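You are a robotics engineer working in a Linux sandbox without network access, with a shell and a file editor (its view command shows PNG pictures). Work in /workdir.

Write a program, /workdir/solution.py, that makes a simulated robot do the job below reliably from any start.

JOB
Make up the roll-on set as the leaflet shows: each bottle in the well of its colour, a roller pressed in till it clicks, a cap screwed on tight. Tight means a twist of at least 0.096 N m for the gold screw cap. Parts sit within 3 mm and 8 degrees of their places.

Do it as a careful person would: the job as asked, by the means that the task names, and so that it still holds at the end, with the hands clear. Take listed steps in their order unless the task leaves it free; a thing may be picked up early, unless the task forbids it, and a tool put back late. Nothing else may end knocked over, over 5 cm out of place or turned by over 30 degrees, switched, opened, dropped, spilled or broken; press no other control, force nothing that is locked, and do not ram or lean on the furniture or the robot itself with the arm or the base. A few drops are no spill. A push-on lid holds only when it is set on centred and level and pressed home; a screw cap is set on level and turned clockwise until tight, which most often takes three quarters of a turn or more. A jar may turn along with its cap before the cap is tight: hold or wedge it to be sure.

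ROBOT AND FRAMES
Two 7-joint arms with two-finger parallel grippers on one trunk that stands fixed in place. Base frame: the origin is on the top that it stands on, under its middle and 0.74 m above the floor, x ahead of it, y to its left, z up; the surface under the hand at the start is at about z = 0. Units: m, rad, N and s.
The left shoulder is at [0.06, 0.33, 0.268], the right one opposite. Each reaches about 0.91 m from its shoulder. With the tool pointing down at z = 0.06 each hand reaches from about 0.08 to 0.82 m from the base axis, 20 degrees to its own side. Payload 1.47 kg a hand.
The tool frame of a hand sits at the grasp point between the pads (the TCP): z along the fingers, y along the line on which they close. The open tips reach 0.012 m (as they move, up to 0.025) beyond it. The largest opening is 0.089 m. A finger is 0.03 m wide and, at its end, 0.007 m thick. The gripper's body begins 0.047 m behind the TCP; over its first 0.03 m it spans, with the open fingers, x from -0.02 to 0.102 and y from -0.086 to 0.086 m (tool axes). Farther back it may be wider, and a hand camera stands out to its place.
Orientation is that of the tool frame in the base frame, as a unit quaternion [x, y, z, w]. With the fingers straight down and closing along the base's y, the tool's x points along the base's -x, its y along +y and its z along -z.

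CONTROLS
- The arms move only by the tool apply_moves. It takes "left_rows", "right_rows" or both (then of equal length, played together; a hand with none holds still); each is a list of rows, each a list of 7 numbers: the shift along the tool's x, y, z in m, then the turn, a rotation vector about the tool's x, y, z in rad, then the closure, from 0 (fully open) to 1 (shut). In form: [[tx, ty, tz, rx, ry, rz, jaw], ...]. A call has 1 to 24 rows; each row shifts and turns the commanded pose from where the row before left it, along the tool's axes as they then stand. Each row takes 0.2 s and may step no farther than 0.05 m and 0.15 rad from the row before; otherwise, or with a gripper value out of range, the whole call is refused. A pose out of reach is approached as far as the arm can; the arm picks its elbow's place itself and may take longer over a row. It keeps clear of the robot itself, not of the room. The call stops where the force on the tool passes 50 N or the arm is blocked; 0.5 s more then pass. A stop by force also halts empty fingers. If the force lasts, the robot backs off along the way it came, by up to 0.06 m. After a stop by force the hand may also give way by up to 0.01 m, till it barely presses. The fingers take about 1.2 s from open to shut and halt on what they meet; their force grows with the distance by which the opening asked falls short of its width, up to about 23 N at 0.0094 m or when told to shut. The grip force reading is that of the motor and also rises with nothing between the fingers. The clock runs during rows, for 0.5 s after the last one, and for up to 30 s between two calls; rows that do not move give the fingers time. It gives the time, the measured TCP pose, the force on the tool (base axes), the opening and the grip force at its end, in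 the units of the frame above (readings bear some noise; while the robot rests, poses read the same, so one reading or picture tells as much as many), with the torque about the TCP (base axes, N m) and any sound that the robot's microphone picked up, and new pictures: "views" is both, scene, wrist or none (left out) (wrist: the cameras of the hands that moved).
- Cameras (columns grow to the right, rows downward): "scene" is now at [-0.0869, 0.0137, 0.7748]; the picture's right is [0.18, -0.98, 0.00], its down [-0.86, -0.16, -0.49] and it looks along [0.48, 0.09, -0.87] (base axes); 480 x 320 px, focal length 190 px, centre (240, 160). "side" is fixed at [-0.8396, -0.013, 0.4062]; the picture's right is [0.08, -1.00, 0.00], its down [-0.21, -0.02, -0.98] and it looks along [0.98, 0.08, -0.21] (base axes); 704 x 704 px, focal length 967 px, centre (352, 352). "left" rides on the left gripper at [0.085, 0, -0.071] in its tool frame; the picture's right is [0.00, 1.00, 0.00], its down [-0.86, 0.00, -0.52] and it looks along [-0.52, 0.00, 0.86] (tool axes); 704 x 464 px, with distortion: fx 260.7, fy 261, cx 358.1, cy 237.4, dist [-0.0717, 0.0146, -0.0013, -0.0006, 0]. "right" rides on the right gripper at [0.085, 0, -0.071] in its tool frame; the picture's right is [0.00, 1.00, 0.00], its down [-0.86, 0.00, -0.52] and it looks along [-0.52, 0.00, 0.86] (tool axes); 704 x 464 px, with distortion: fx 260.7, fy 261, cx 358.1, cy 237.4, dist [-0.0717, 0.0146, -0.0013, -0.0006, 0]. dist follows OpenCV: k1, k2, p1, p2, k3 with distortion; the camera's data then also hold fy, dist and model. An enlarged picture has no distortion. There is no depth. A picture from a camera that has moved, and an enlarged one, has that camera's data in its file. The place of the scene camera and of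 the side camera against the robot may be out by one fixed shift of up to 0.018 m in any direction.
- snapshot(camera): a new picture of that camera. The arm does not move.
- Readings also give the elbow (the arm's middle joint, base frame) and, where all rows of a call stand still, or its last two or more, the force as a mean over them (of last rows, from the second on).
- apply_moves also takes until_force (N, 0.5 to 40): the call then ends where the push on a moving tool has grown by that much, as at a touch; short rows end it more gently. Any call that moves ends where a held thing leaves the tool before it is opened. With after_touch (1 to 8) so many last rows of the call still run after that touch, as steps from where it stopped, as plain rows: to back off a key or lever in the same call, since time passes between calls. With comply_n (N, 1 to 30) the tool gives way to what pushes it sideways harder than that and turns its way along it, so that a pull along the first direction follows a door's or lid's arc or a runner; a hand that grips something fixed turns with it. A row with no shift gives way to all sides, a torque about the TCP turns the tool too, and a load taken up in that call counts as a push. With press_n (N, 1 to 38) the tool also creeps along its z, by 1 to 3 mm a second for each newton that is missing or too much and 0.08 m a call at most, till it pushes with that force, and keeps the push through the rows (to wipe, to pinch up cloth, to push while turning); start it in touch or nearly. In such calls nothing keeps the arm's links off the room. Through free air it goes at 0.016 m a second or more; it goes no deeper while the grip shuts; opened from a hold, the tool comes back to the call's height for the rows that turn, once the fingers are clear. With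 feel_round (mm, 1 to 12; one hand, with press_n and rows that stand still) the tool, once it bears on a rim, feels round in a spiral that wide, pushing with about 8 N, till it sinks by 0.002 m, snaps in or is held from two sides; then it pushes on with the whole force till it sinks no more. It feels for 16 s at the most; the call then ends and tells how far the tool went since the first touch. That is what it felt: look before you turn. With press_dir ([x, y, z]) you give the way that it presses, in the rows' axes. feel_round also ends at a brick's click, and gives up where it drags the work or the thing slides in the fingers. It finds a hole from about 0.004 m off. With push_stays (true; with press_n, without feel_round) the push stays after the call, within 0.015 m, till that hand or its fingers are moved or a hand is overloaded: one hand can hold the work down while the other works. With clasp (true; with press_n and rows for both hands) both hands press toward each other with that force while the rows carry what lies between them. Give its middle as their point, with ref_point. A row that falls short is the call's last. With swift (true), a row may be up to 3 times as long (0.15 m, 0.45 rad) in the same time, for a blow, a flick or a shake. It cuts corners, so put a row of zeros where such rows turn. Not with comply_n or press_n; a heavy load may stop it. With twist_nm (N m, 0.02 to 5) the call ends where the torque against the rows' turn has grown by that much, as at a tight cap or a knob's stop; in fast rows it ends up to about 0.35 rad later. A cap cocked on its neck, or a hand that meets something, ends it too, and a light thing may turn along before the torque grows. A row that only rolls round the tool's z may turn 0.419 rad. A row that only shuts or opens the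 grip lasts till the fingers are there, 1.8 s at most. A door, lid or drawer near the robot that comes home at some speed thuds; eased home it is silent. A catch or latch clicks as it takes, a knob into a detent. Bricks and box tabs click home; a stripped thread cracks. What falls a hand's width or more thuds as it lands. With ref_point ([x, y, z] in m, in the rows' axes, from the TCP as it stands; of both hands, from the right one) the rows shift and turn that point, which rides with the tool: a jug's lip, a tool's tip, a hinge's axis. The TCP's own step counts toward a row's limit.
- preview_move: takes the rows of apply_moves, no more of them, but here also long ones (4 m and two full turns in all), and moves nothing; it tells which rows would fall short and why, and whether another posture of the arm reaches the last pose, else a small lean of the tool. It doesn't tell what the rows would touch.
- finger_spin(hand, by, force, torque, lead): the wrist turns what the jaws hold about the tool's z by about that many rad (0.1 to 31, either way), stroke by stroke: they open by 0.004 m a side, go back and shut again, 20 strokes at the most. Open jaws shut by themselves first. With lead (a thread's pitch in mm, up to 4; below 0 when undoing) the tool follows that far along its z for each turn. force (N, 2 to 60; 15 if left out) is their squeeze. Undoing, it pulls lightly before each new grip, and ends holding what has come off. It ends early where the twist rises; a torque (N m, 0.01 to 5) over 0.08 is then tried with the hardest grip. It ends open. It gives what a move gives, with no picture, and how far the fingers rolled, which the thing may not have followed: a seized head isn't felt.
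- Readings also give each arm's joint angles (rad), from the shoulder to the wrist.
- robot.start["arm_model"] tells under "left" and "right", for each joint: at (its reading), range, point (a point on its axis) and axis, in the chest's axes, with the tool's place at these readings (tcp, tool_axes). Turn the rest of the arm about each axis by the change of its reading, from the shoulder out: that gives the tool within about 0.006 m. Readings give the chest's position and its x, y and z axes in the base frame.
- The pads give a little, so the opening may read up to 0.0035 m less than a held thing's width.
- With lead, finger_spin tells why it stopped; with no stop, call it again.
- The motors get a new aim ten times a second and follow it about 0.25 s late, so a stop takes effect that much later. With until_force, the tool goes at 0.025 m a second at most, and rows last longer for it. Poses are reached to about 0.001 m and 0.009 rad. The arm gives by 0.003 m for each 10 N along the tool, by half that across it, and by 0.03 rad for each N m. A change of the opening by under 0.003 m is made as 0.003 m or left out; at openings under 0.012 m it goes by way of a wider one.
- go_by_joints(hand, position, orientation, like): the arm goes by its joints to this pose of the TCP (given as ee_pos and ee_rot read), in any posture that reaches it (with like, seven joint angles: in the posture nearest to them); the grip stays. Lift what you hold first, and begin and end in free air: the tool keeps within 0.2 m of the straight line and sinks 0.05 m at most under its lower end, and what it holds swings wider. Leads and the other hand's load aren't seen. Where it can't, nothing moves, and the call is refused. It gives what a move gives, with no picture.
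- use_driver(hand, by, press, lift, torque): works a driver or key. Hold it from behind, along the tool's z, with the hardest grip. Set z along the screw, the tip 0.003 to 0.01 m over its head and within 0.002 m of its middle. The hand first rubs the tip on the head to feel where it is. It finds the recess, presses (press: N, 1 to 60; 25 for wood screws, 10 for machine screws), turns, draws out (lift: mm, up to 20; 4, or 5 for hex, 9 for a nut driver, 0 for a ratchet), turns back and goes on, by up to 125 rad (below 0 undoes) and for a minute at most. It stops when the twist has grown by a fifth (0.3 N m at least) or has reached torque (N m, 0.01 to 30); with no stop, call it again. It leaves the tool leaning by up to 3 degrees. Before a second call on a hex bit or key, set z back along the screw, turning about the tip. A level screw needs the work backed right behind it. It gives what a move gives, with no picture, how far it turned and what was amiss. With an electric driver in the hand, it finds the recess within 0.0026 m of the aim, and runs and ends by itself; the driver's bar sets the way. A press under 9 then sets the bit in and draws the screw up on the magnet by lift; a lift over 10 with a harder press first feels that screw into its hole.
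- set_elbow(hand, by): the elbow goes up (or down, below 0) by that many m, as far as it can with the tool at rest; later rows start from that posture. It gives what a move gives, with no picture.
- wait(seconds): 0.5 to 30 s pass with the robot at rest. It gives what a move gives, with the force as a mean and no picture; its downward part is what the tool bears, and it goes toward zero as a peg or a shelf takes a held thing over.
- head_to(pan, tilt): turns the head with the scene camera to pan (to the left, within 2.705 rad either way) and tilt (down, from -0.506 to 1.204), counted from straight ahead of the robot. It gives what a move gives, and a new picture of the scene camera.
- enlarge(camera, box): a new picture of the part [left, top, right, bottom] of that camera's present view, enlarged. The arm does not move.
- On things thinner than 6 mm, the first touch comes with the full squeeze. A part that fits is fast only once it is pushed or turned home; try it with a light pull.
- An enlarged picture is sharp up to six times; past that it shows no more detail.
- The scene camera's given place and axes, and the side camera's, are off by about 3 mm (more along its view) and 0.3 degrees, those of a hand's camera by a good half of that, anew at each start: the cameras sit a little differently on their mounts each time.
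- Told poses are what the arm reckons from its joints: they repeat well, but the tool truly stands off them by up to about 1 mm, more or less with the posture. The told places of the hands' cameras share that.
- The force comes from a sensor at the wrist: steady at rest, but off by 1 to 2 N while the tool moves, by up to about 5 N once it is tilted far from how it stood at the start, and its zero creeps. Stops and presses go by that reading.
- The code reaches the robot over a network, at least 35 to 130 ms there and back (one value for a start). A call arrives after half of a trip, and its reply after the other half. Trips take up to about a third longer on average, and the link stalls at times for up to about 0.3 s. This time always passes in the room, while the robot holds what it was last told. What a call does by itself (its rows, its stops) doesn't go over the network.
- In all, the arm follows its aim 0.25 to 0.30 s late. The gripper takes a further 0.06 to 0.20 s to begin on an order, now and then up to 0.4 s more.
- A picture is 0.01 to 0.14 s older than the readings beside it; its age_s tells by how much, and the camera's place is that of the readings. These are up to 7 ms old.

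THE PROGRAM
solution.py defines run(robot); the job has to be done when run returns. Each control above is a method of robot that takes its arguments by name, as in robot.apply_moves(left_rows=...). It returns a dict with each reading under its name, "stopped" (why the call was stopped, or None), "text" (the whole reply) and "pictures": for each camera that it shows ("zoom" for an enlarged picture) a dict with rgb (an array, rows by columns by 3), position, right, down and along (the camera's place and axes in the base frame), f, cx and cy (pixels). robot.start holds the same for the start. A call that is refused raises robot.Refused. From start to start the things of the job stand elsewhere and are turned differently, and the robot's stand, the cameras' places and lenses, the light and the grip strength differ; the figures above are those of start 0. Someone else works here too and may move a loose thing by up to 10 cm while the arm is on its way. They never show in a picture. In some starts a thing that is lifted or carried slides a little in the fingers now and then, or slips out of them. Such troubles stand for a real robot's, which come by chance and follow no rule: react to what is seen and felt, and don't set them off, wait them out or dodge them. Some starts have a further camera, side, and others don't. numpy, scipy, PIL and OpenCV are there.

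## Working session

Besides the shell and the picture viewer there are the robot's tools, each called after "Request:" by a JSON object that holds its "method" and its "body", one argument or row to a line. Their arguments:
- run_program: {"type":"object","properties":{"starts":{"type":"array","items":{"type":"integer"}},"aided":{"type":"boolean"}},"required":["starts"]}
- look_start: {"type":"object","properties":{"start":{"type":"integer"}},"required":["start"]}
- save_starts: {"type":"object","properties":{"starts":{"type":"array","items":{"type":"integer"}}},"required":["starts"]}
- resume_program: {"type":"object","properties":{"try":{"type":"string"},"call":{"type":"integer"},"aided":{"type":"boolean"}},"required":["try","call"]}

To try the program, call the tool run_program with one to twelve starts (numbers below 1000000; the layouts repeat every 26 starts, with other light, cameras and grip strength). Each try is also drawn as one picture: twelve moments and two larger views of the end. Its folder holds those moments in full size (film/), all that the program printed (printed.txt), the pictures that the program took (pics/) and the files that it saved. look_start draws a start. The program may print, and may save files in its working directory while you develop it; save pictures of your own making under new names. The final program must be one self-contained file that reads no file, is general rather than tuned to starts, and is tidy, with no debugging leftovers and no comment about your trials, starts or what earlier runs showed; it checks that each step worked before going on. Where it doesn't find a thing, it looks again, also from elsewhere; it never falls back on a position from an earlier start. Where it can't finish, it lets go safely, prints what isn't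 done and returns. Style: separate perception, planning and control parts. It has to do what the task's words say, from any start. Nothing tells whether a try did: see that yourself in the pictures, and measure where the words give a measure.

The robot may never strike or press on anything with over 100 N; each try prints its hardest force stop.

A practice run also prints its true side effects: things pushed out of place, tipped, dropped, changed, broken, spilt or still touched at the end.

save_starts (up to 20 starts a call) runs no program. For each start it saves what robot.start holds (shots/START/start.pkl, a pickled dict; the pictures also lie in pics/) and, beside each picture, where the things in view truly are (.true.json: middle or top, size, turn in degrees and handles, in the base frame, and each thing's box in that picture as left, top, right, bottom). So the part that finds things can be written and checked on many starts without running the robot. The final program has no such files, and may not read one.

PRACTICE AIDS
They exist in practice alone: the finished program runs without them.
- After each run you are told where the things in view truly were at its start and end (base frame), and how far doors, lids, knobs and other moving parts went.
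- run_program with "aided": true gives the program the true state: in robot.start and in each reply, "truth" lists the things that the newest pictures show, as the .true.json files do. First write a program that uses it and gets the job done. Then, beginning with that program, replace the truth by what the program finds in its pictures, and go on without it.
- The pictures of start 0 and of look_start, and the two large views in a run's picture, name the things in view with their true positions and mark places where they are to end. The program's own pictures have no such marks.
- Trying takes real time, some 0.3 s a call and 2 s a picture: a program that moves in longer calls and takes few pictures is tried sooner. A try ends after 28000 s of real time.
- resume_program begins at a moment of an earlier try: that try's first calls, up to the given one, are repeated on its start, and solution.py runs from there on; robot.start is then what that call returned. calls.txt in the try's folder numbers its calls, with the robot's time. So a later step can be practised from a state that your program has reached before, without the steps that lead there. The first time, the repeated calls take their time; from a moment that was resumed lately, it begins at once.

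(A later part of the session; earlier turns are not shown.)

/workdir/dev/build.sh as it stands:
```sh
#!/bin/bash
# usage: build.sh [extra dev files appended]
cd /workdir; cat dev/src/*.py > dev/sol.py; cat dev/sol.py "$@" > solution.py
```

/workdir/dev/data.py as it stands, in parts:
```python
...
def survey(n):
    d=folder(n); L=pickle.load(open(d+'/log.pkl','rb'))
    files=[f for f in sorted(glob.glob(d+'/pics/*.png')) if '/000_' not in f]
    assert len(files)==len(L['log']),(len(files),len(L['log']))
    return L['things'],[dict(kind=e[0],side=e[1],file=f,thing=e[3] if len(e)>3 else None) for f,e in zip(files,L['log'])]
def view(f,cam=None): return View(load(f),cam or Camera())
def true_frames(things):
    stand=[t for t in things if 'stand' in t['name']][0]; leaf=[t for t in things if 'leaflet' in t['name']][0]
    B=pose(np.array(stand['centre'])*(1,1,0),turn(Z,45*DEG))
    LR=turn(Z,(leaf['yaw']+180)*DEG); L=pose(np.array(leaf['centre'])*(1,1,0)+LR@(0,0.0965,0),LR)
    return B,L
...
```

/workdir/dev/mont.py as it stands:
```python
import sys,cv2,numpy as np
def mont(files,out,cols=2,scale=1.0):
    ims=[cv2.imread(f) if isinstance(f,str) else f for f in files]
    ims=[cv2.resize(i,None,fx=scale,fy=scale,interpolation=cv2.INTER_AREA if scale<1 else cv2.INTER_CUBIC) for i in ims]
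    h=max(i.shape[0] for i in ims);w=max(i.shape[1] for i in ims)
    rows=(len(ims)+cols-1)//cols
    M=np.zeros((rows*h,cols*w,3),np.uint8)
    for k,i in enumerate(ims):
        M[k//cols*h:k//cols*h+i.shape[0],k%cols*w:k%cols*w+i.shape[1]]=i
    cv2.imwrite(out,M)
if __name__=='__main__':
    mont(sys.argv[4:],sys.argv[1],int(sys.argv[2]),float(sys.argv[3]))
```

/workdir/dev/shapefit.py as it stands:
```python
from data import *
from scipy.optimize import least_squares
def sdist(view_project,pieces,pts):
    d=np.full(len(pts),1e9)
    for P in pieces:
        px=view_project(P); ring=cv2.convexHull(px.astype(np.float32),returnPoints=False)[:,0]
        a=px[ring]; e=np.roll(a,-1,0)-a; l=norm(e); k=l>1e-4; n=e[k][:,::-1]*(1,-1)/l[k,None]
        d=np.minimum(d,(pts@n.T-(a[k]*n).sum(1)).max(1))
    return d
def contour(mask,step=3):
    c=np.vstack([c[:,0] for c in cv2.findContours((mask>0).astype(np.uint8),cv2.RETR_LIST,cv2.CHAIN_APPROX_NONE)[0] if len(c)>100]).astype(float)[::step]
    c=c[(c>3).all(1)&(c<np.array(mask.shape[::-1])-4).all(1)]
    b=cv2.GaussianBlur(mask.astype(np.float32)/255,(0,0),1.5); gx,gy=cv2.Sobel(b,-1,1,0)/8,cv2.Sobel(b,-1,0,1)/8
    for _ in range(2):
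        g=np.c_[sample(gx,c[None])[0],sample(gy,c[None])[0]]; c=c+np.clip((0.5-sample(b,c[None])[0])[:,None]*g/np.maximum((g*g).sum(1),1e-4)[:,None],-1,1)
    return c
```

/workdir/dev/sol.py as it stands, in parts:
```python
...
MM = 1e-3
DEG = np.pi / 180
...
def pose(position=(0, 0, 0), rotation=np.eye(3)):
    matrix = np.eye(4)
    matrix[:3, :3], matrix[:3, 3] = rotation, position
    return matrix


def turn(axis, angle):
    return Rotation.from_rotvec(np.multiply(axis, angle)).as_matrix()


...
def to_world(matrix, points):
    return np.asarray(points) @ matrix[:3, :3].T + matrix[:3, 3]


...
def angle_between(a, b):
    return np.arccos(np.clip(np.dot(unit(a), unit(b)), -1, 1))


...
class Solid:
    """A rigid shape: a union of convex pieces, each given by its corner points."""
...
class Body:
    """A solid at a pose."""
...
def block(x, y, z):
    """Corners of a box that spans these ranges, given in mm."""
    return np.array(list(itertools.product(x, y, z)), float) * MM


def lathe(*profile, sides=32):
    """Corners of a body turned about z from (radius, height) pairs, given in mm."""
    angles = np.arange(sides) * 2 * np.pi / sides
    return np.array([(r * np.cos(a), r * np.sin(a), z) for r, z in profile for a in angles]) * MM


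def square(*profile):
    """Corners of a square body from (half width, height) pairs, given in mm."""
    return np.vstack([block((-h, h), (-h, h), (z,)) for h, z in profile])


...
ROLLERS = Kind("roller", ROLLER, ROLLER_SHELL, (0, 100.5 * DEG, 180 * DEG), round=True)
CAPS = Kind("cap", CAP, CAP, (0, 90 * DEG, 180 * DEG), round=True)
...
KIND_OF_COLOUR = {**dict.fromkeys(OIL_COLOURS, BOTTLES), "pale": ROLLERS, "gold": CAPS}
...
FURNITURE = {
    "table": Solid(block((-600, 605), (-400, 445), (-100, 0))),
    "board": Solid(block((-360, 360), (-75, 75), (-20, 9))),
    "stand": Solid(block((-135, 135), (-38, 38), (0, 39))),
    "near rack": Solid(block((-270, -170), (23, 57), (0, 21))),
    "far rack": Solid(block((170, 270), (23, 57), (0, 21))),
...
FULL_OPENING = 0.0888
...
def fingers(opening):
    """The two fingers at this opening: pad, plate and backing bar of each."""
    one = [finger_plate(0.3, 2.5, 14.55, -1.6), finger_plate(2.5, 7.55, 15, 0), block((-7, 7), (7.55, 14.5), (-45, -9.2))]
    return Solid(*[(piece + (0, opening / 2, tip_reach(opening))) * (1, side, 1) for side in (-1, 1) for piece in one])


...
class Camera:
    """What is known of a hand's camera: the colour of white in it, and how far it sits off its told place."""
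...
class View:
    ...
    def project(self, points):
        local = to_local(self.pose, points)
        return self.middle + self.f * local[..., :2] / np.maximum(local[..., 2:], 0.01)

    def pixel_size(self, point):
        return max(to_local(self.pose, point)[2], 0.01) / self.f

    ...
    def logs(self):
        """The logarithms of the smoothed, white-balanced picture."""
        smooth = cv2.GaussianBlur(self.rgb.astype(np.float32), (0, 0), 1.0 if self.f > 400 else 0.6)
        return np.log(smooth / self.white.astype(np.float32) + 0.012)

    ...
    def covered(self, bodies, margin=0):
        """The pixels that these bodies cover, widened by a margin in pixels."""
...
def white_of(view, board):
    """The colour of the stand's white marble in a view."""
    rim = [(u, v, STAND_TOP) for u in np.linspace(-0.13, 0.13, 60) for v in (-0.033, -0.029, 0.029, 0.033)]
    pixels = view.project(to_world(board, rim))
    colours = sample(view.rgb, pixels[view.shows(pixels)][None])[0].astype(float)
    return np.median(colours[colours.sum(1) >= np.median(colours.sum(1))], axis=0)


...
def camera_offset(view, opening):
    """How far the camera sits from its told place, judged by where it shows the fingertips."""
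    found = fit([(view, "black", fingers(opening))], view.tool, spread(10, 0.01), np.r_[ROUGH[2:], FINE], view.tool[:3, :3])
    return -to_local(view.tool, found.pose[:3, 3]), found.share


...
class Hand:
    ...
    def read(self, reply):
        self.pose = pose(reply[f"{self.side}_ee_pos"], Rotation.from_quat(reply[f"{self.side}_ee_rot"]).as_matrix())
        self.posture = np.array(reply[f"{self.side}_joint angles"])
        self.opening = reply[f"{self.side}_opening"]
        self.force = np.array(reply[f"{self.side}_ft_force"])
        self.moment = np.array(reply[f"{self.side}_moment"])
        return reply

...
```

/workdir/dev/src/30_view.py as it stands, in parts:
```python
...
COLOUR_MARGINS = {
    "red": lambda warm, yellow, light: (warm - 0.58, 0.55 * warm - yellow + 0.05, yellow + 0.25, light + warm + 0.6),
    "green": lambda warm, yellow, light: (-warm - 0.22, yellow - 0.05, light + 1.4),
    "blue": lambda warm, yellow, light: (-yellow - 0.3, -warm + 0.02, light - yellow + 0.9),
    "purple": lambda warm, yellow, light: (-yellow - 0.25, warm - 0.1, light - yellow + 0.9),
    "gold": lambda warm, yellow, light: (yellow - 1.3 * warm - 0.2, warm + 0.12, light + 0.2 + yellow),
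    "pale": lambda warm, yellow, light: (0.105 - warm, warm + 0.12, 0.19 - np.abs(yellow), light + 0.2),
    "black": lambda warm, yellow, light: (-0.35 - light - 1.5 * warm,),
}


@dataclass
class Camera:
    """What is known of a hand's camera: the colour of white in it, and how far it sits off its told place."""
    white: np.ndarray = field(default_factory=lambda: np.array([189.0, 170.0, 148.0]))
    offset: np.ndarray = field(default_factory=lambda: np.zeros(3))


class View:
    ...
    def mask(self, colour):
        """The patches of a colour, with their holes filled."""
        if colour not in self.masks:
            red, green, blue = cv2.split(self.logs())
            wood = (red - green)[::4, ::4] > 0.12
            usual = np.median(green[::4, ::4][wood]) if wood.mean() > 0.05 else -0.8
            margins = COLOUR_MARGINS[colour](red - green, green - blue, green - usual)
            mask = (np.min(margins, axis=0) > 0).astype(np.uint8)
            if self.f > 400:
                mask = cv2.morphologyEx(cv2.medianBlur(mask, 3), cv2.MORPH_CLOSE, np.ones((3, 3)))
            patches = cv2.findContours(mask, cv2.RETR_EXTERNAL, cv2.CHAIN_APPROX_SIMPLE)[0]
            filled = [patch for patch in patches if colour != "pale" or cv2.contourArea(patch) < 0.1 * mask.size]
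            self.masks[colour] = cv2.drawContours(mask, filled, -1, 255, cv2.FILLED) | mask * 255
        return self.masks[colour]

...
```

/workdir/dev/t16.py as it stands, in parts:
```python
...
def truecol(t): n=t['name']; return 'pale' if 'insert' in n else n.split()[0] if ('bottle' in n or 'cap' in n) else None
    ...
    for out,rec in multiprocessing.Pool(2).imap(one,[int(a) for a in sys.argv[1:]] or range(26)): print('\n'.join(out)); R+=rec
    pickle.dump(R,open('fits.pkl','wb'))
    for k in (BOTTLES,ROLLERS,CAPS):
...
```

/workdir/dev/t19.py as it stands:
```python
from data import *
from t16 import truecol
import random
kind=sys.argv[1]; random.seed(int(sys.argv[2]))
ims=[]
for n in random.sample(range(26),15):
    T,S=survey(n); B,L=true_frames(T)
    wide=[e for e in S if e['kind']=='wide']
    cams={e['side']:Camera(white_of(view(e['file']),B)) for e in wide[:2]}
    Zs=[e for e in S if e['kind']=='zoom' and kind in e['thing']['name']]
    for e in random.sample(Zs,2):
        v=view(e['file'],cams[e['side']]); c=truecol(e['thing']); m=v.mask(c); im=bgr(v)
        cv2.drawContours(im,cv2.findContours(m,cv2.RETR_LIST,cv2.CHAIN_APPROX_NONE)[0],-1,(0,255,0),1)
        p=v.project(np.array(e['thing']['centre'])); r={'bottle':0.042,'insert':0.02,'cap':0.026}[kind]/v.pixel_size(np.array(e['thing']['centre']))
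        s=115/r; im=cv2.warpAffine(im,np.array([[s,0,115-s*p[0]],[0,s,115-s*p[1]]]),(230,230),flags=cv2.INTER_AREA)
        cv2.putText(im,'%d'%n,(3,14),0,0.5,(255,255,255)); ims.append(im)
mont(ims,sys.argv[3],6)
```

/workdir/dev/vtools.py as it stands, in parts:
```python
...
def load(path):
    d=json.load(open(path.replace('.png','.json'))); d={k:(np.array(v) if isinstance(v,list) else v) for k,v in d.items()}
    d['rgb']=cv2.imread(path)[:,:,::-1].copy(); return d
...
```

View /workdir/dev/m1.png

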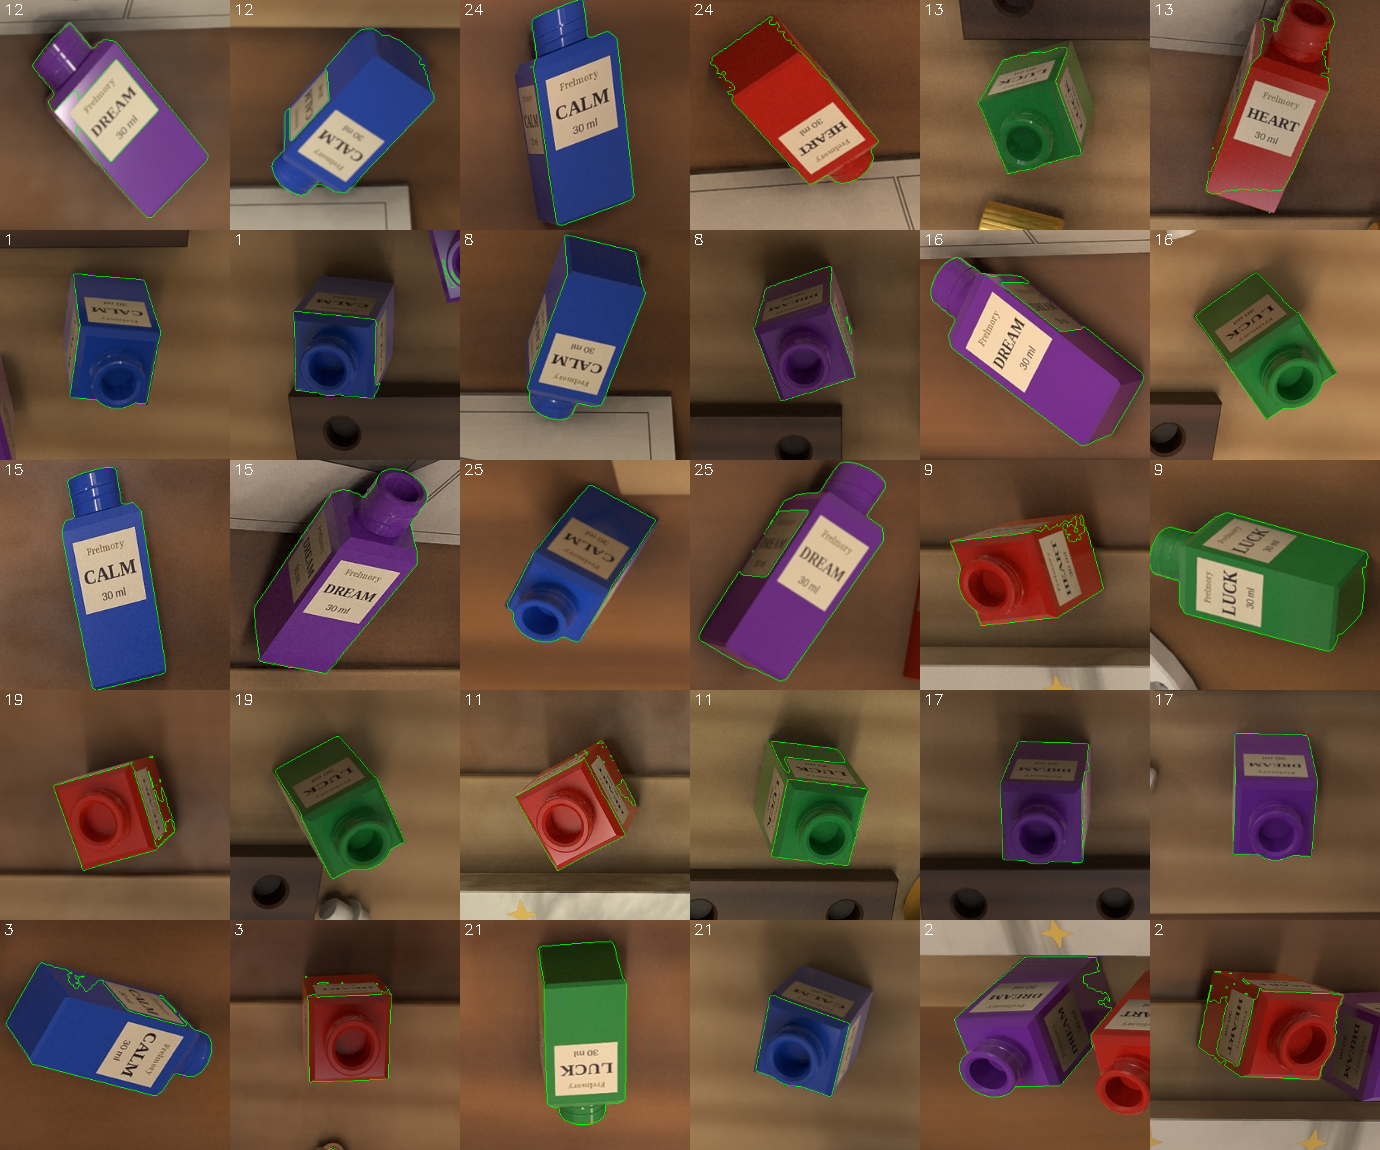

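View /workdir/dev/m2.png

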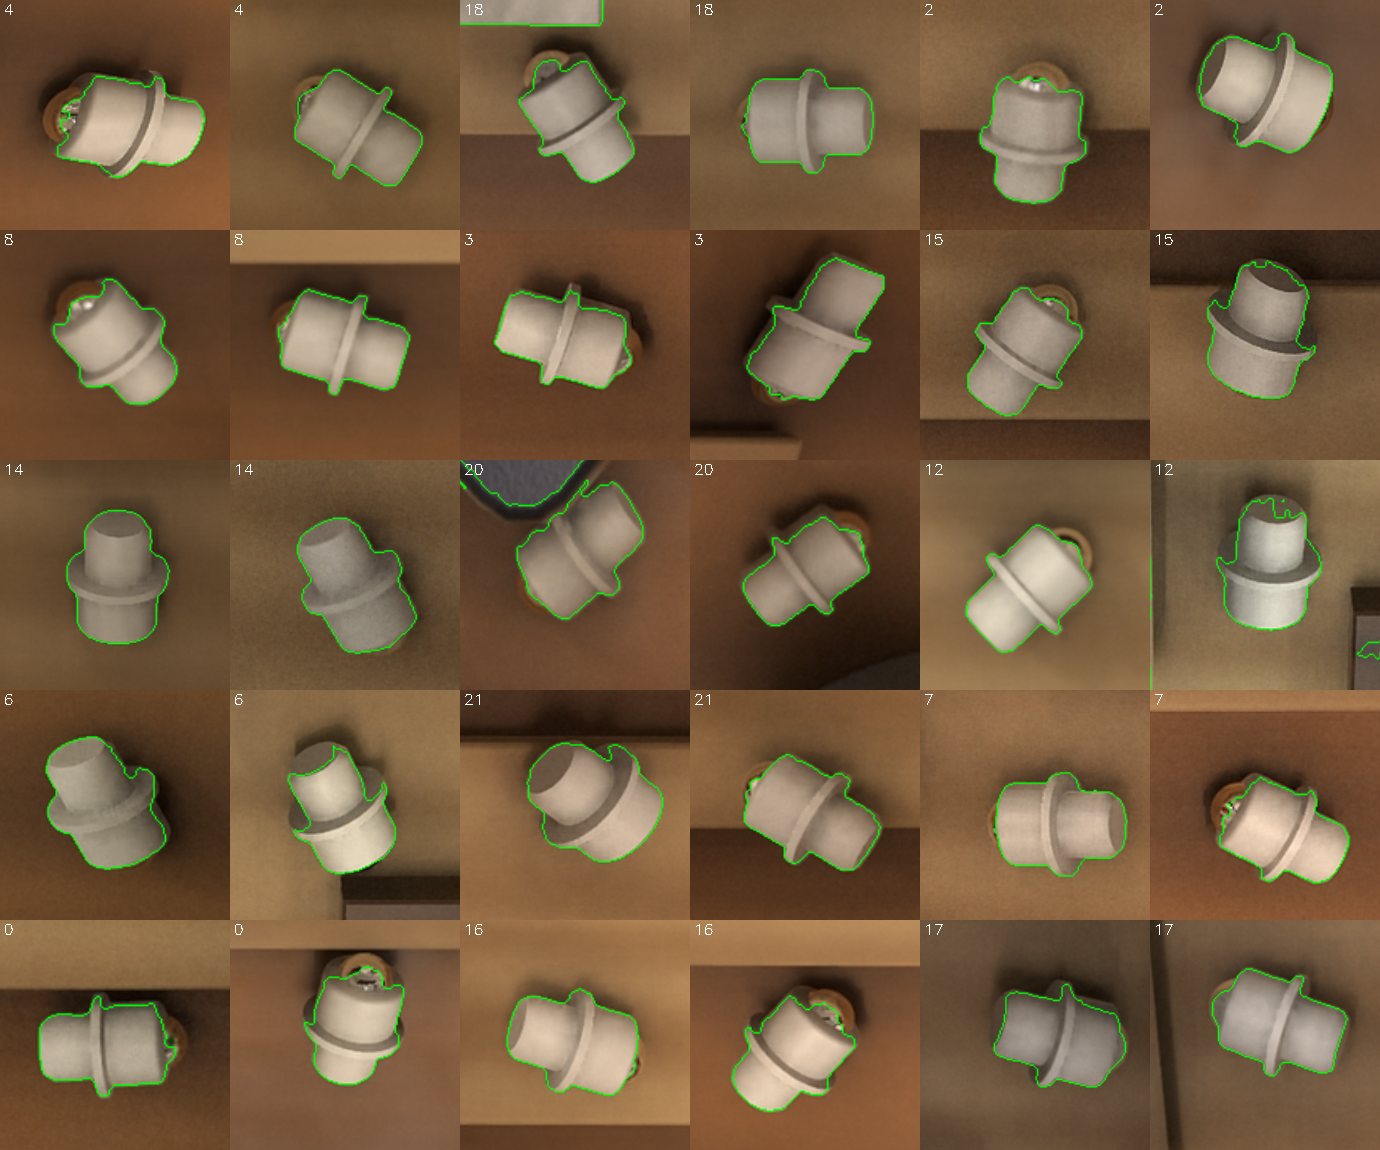

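```bash
cd /workdir/dev; cat > t20.py <<'E'
from data import *
from t16 import truecol
import random
# chroma histograms: inside true silhouettes (upright bottles, fitted others) against backgrounds
R=pickle.load(open('fits.pkl','rb'))
H={k:np.zeros((300,300)) for k in ('bg','red','green','blue','purple','pale','gold')}
def add(k,L,m):
    w,y=(L[...,0]-L[...,1])[m],(L[...,1]-L[...,2])[m]
    H[k]+=np.histogram2d(-y,w,300,[[-1.5,1.5],[-1.5,1.5]])[0]/max(1,m.sum())
for n in range(26):
    T,S=survey(n); B,L=true_frames(T)
    wide=[e for e in S if e['kind']=='wide']
    cams={e['side']:Camera(white_of(view(e['file']),B)) for e in wide[:2]}
    for e in S:
        if e['kind']=='fingers': cams[e['side']].offset=camera_offset(view(e['file'],cams[e['side']]),e['thing'])[0]
    for e in S:
        if e['kind']!='zoom': continue
        t=e['thing']; c=truecol(t); v=view(e['file'],cams[e['side']]); Lg=v.logs()
        at=None
        if 'bottle' in t['name'] and t['tilt']==0: at=pose(t['centre'],turn(Z,t['yaw']*DEG))
        else:
            r=[r for r in R if r[0]==n and r[6]['centre']==t['centre']]
            if r: at=r[0][5]
        if at is not None:
            m=cv2.erode(v.covered([Body('',KIND_OF_COLOUR[c].shell,at)]).astype(np.uint8),np.ones((9,9)))>0; add(c,Lg,m)
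        others=[Body('',Solid(block(*[(-s,s)]*3)),pose(u['centre'])) for u in T if truecol(u) for s in [40 if 'bottle' in u['name'] else 22]]
        add('bg',Lg,~v.covered(others+[Body('',FURNITURE['stand'],B),Body('',fingers(FULL_OPENING),v.tool)],8))
ims=[]
for k in list(H)[1:]:
    f=lambda h,lo:np.clip(np.log10(h/h.sum()+1e-12)+lo,0,2.2)/2.2*255
    im=np.dstack([f(H['bg'],5.3),f(H[k],4.8),f(H['bg'],5.3)]).astype(np.uint8); im=cv2.resize(im[30:270,50:290],None,fx=2,fy=2,interpolation=0)
    for g in np.arange(-1,1.3,0.2):
        x=int((g+1.0)*200); im[::4,min(x,479)]=(255,255,255) if abs(g)<.01 else (120,120,120); y=int((1.2-g)*200); im[min(max(y,0),479),::4]=(255,255,255) if abs(g)<.01 else (120,120,120)
    cv2.putText(im,k,(5,20),0,0.7,(255,255,255)); ims.append(im)
mont(ims,'m1.png',3)
E
python t20.py
```

```text
(no output)
```

View /workdir/dev/m1.png

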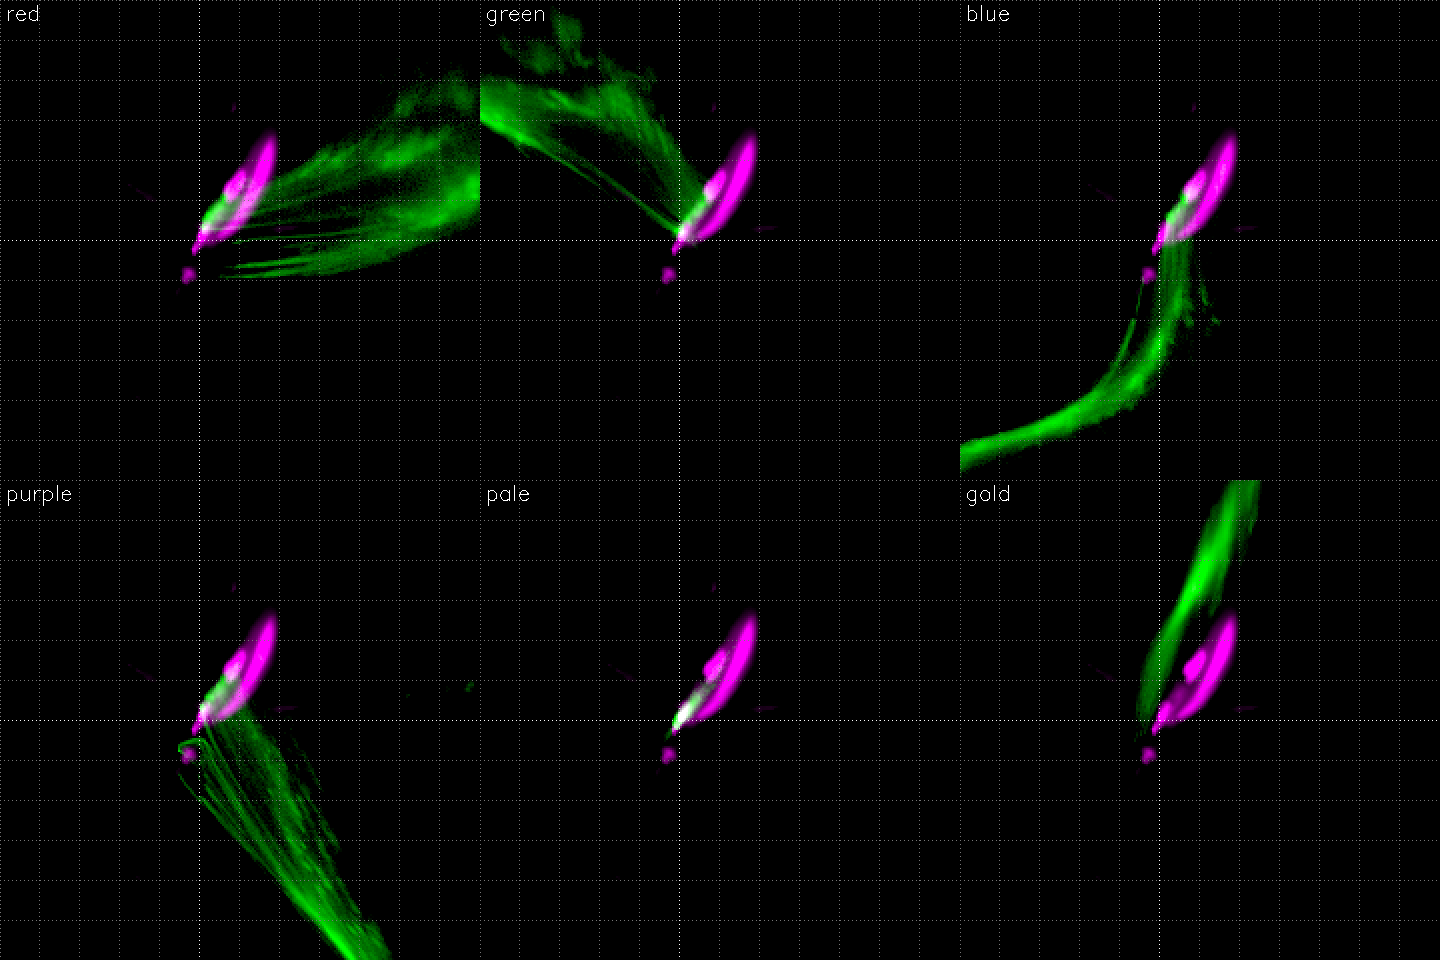

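```bash
cd /workdir/dev; python - <<'E'
import re
s=open('src/30_view.py').read()
s=s.replace('''    "black": lambda warm, yellow, light: (-0.35 - light - 1.5 * warm,),
}
''','''    "black": lambda warm, yellow, light: (-0.35 - light - 1.5 * warm,),
}
# Shaded and slanted faces take on the wood's hue. They count where they join a patch of the plain colour.
FAINT_MARGINS = {
    "red": lambda warm, yellow, light: (warm - 0.45 * yellow - 0.27, warm - 0.25, yellow + 0.25),
    "green": lambda warm, yellow, light: (0.4 * yellow - 0.08 - warm, 0.03 - warm, yellow - 0.03),
    "blue": lambda warm, yellow, light: (-yellow - 0.06, 0.25 - warm),
    "purple": lambda warm, yellow, light: (warm - yellow - 0.2, 0.05 - yellow, 0.1 - yellow - 0.4 * warm, warm),
    "pale": lambda warm, yellow, light: (0.35 - warm - yellow, 0.09 - warm + 0.4 * yellow, yellow + 0.1, light + 0.55),
}
''')
old=s[s.index("            margins = COLOUR_MARGINS"):s.index("            if self.f > 400:\n                mask = cv2.morph")]
new='''            hues = red - green, green - blue, green - usual
            mask = (np.min(COLOUR_MARGINS[colour](*hues), axis=0) > 0).astype(np.uint8)
            if colour in FAINT_MARGINS and self.f > 400:
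                _, labels = cv2.connectedComponents(mask | (np.min(FAINT_MARGINS[colour](*hues), axis=0) > 0))
                plain = np.bincount(labels.ravel(), mask.ravel()) > 0.3 * np.bincount(labels.ravel())
                mask |= plain[labels]
'''
s=s.replace(old,new)
open('src/30_view.py','w').write(s)
E
./build.sh; python t19.py bottle 0 m1.png; python t19.py insert 1 m2.png; python mont.py m1.png 2 0.62 m1.png m2.png
```

```text
(no output)
```

View /workdir/dev/m1.png

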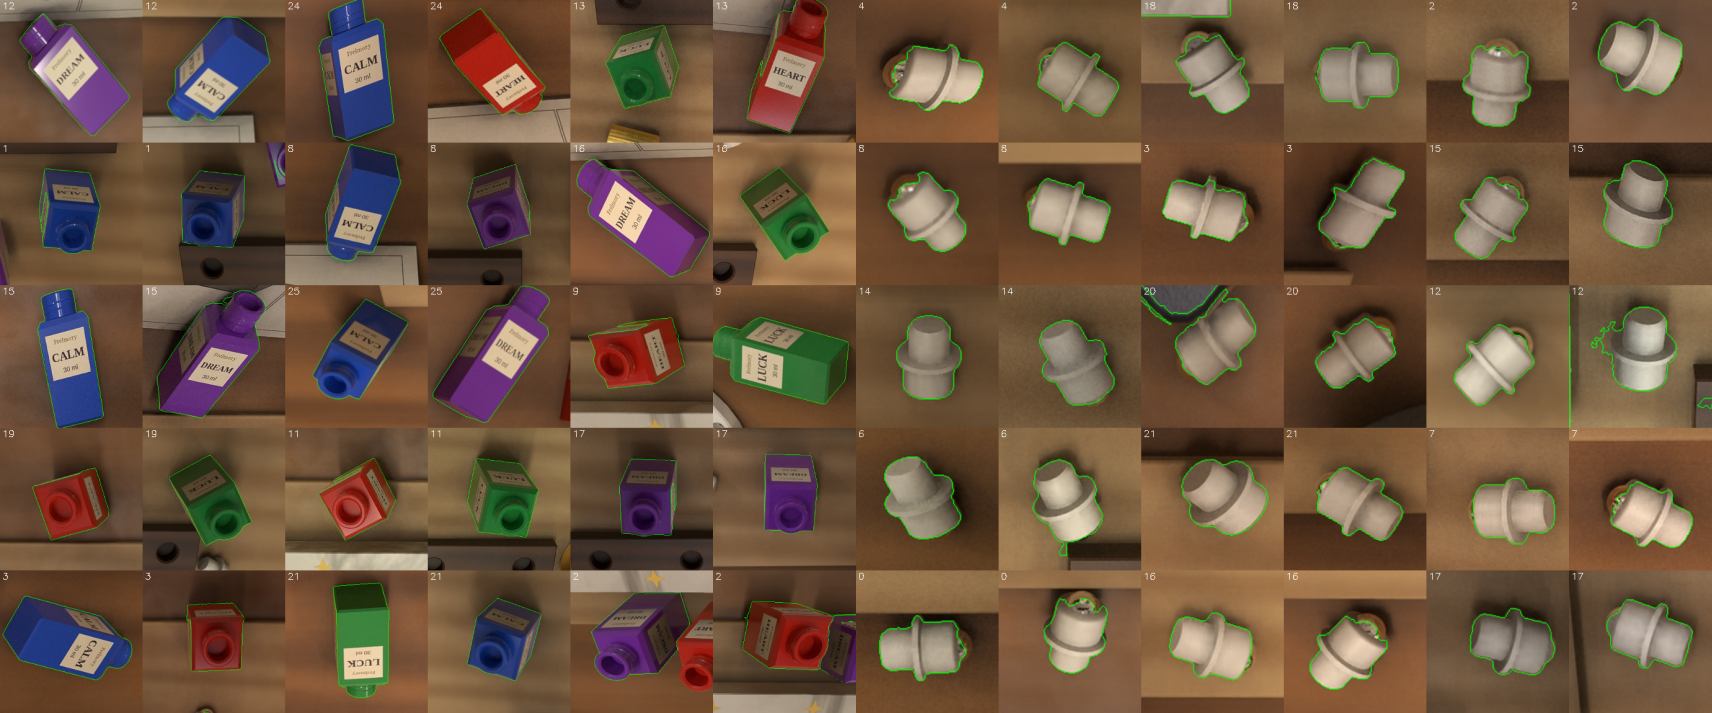

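```bash
cd /workdir/dev; export OMP_NUM_THREADS=1 OPENBLAS_NUM_THREADS=1; python t16.py > t16.out; grep -c MISSING t16.out; tail -3 t16.out; cat > t21.py <<'E'
from shapefit import *
from t16 import truecol
import multiprocessing
cv2.setNumThreads(1)
R=pickle.load(open('fits.pkl','rb'))
def roller(d): return [lathe((d[0],-12),(d[1],-12+d[2]),(d[1],d[3])),lathe((d[9],d[3]),(d[9],d[4])),lathe((d[5],d[4]),(d[5],d[6]-d[7]),(d[5]-d[8],d[6]))]
def bottle(d): return [square((d[4],-33),(d[4],d[0]),(d[1],d[2])),lathe((d[3],d[0]),(d[3],d[5]-.5),(d[3]-.5,d[5]))]
def cap(d): return [lathe((d[0],-d[2]),(d[0],d[2]-d[1]),(d[0]-d[1],d[2]))]
SH={'roller':(roller,[4.6,5.6,1.5,-3,-1.5,7.1,8.5,1,1,9]),'bottle':(bottle,[19.5,12,22.5,8.8,14,33]),'cap':(cap,[12.7,0.3,16])}
def one(n):
    T,S=survey(n); B,L=true_frames(T); out=[]
    wide=[e for e in S if e['kind']=='wide']
    cams={e['side']:Camera(white_of(view(e['file']),B)) for e in wide[:2]}
    for e in S:
        if e['kind']=='fingers': cams[e['side']].offset=camera_offset(view(e['file'],cams[e['side']]),e['thing'])[0]
    for r in R:
        if r[0]!=n or r[6]['tilt']<80 or r[6]['tilt']>105: continue
        kind=KIND_OF_COLOUR[r[1]]; shape,d0=SH[kind.name]; g=r[5]; obs=[]
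        for e in S:
            if e['kind']=='zoom' and e['thing']['centre']==r[6]['centre']:
                v=view(e['file'],cams[e['side']]); pts=contour(v.mask(r[1]))
                pts=pts[np.abs(sdist(lambda Q:v.project(to_world(g,Q)),kind.shell.pieces,pts))*v.pixel_size(g[:3,3])<0.002]
                if kind is ROLLERS: pts=pts[sdist(lambda Q:v.project(to_world(g,Q)),[lathe((5.5,8),(5.5,12))],pts)>0]
                obs.append((v,pts))
        if len(obs)<2: continue
        def at(x): return pose(g[:3,3]+x[:3]*MM,turn(x[3:6],DEG)@g[:3,:3])
        def res(x):
            a=at(x); return np.r_[np.concatenate([sdist(lambda Q:v.project(to_world(a,Q))+x[6+2*i:8+2*i],shape(x[10:]),p)/3 for i,(v,p) in enumerate(obs[:2])]),(a[:3,3]-r[6]['centre'])/MM/2,(min(angle_between(a[:3,2],Z)/DEG,999)-r[6]['tilt'])*(kind is not CAPS),x[3:6]/100,x[6:10]/5,(x[10:]-d0)/3]
        o=least_squares(res,np.r_[np.zeros(10),d0],loss='soft_l1',f_scale=0.3,max_nfev=15); out.append((kind.name,o.x[10:]))
    return out
if __name__=='__main__':
    O=sum(multiprocessing.Pool(2).map(one,range(0,26,2)),[])
    for k in SH: D=np.array([d for n,d in O if n==k]); print(k,len(D),np.median(D,0).round(2),(np.percentile(D,75,0)-np.percentile(D,25,0)).round(2))
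E
timeout 550 python t21.py
```

```text
137
bottle 60 [ 0.0099 -0.251   0.9635] [0.8665 0.7566 1.8609] tilt 0.6 share [0.4001 0.408  0.4569]
roller 21 [ 0.1207 -0.2181  2.0259] [0.7879 1.0887 1.8673] tilt 1.4 share [0.4002 0.4045 0.4112]
cap 92 [ 0.1849 -0.0827  0.4365] [0.9726 0.9713 1.3962] tilt 1.1 share [0.4032 0.4439 0.4981]
roller 10 [ 4.67  5.78  1.81 -2.99 -1.29  7.19  8.11  1.13  1.13  8.92] [0.11 0.09 0.25 0.2  0.22 0.18 0.4  0.3  0.47 0.1 ]
bottle 9 [18.26 11.88 21.44  9.33 14.23 33.15] [0.3  0.16 0.22 0.16 0.12 0.21]
cap 38 [13.09  1.09 15.87] [0.15 0.52 0.23]
```

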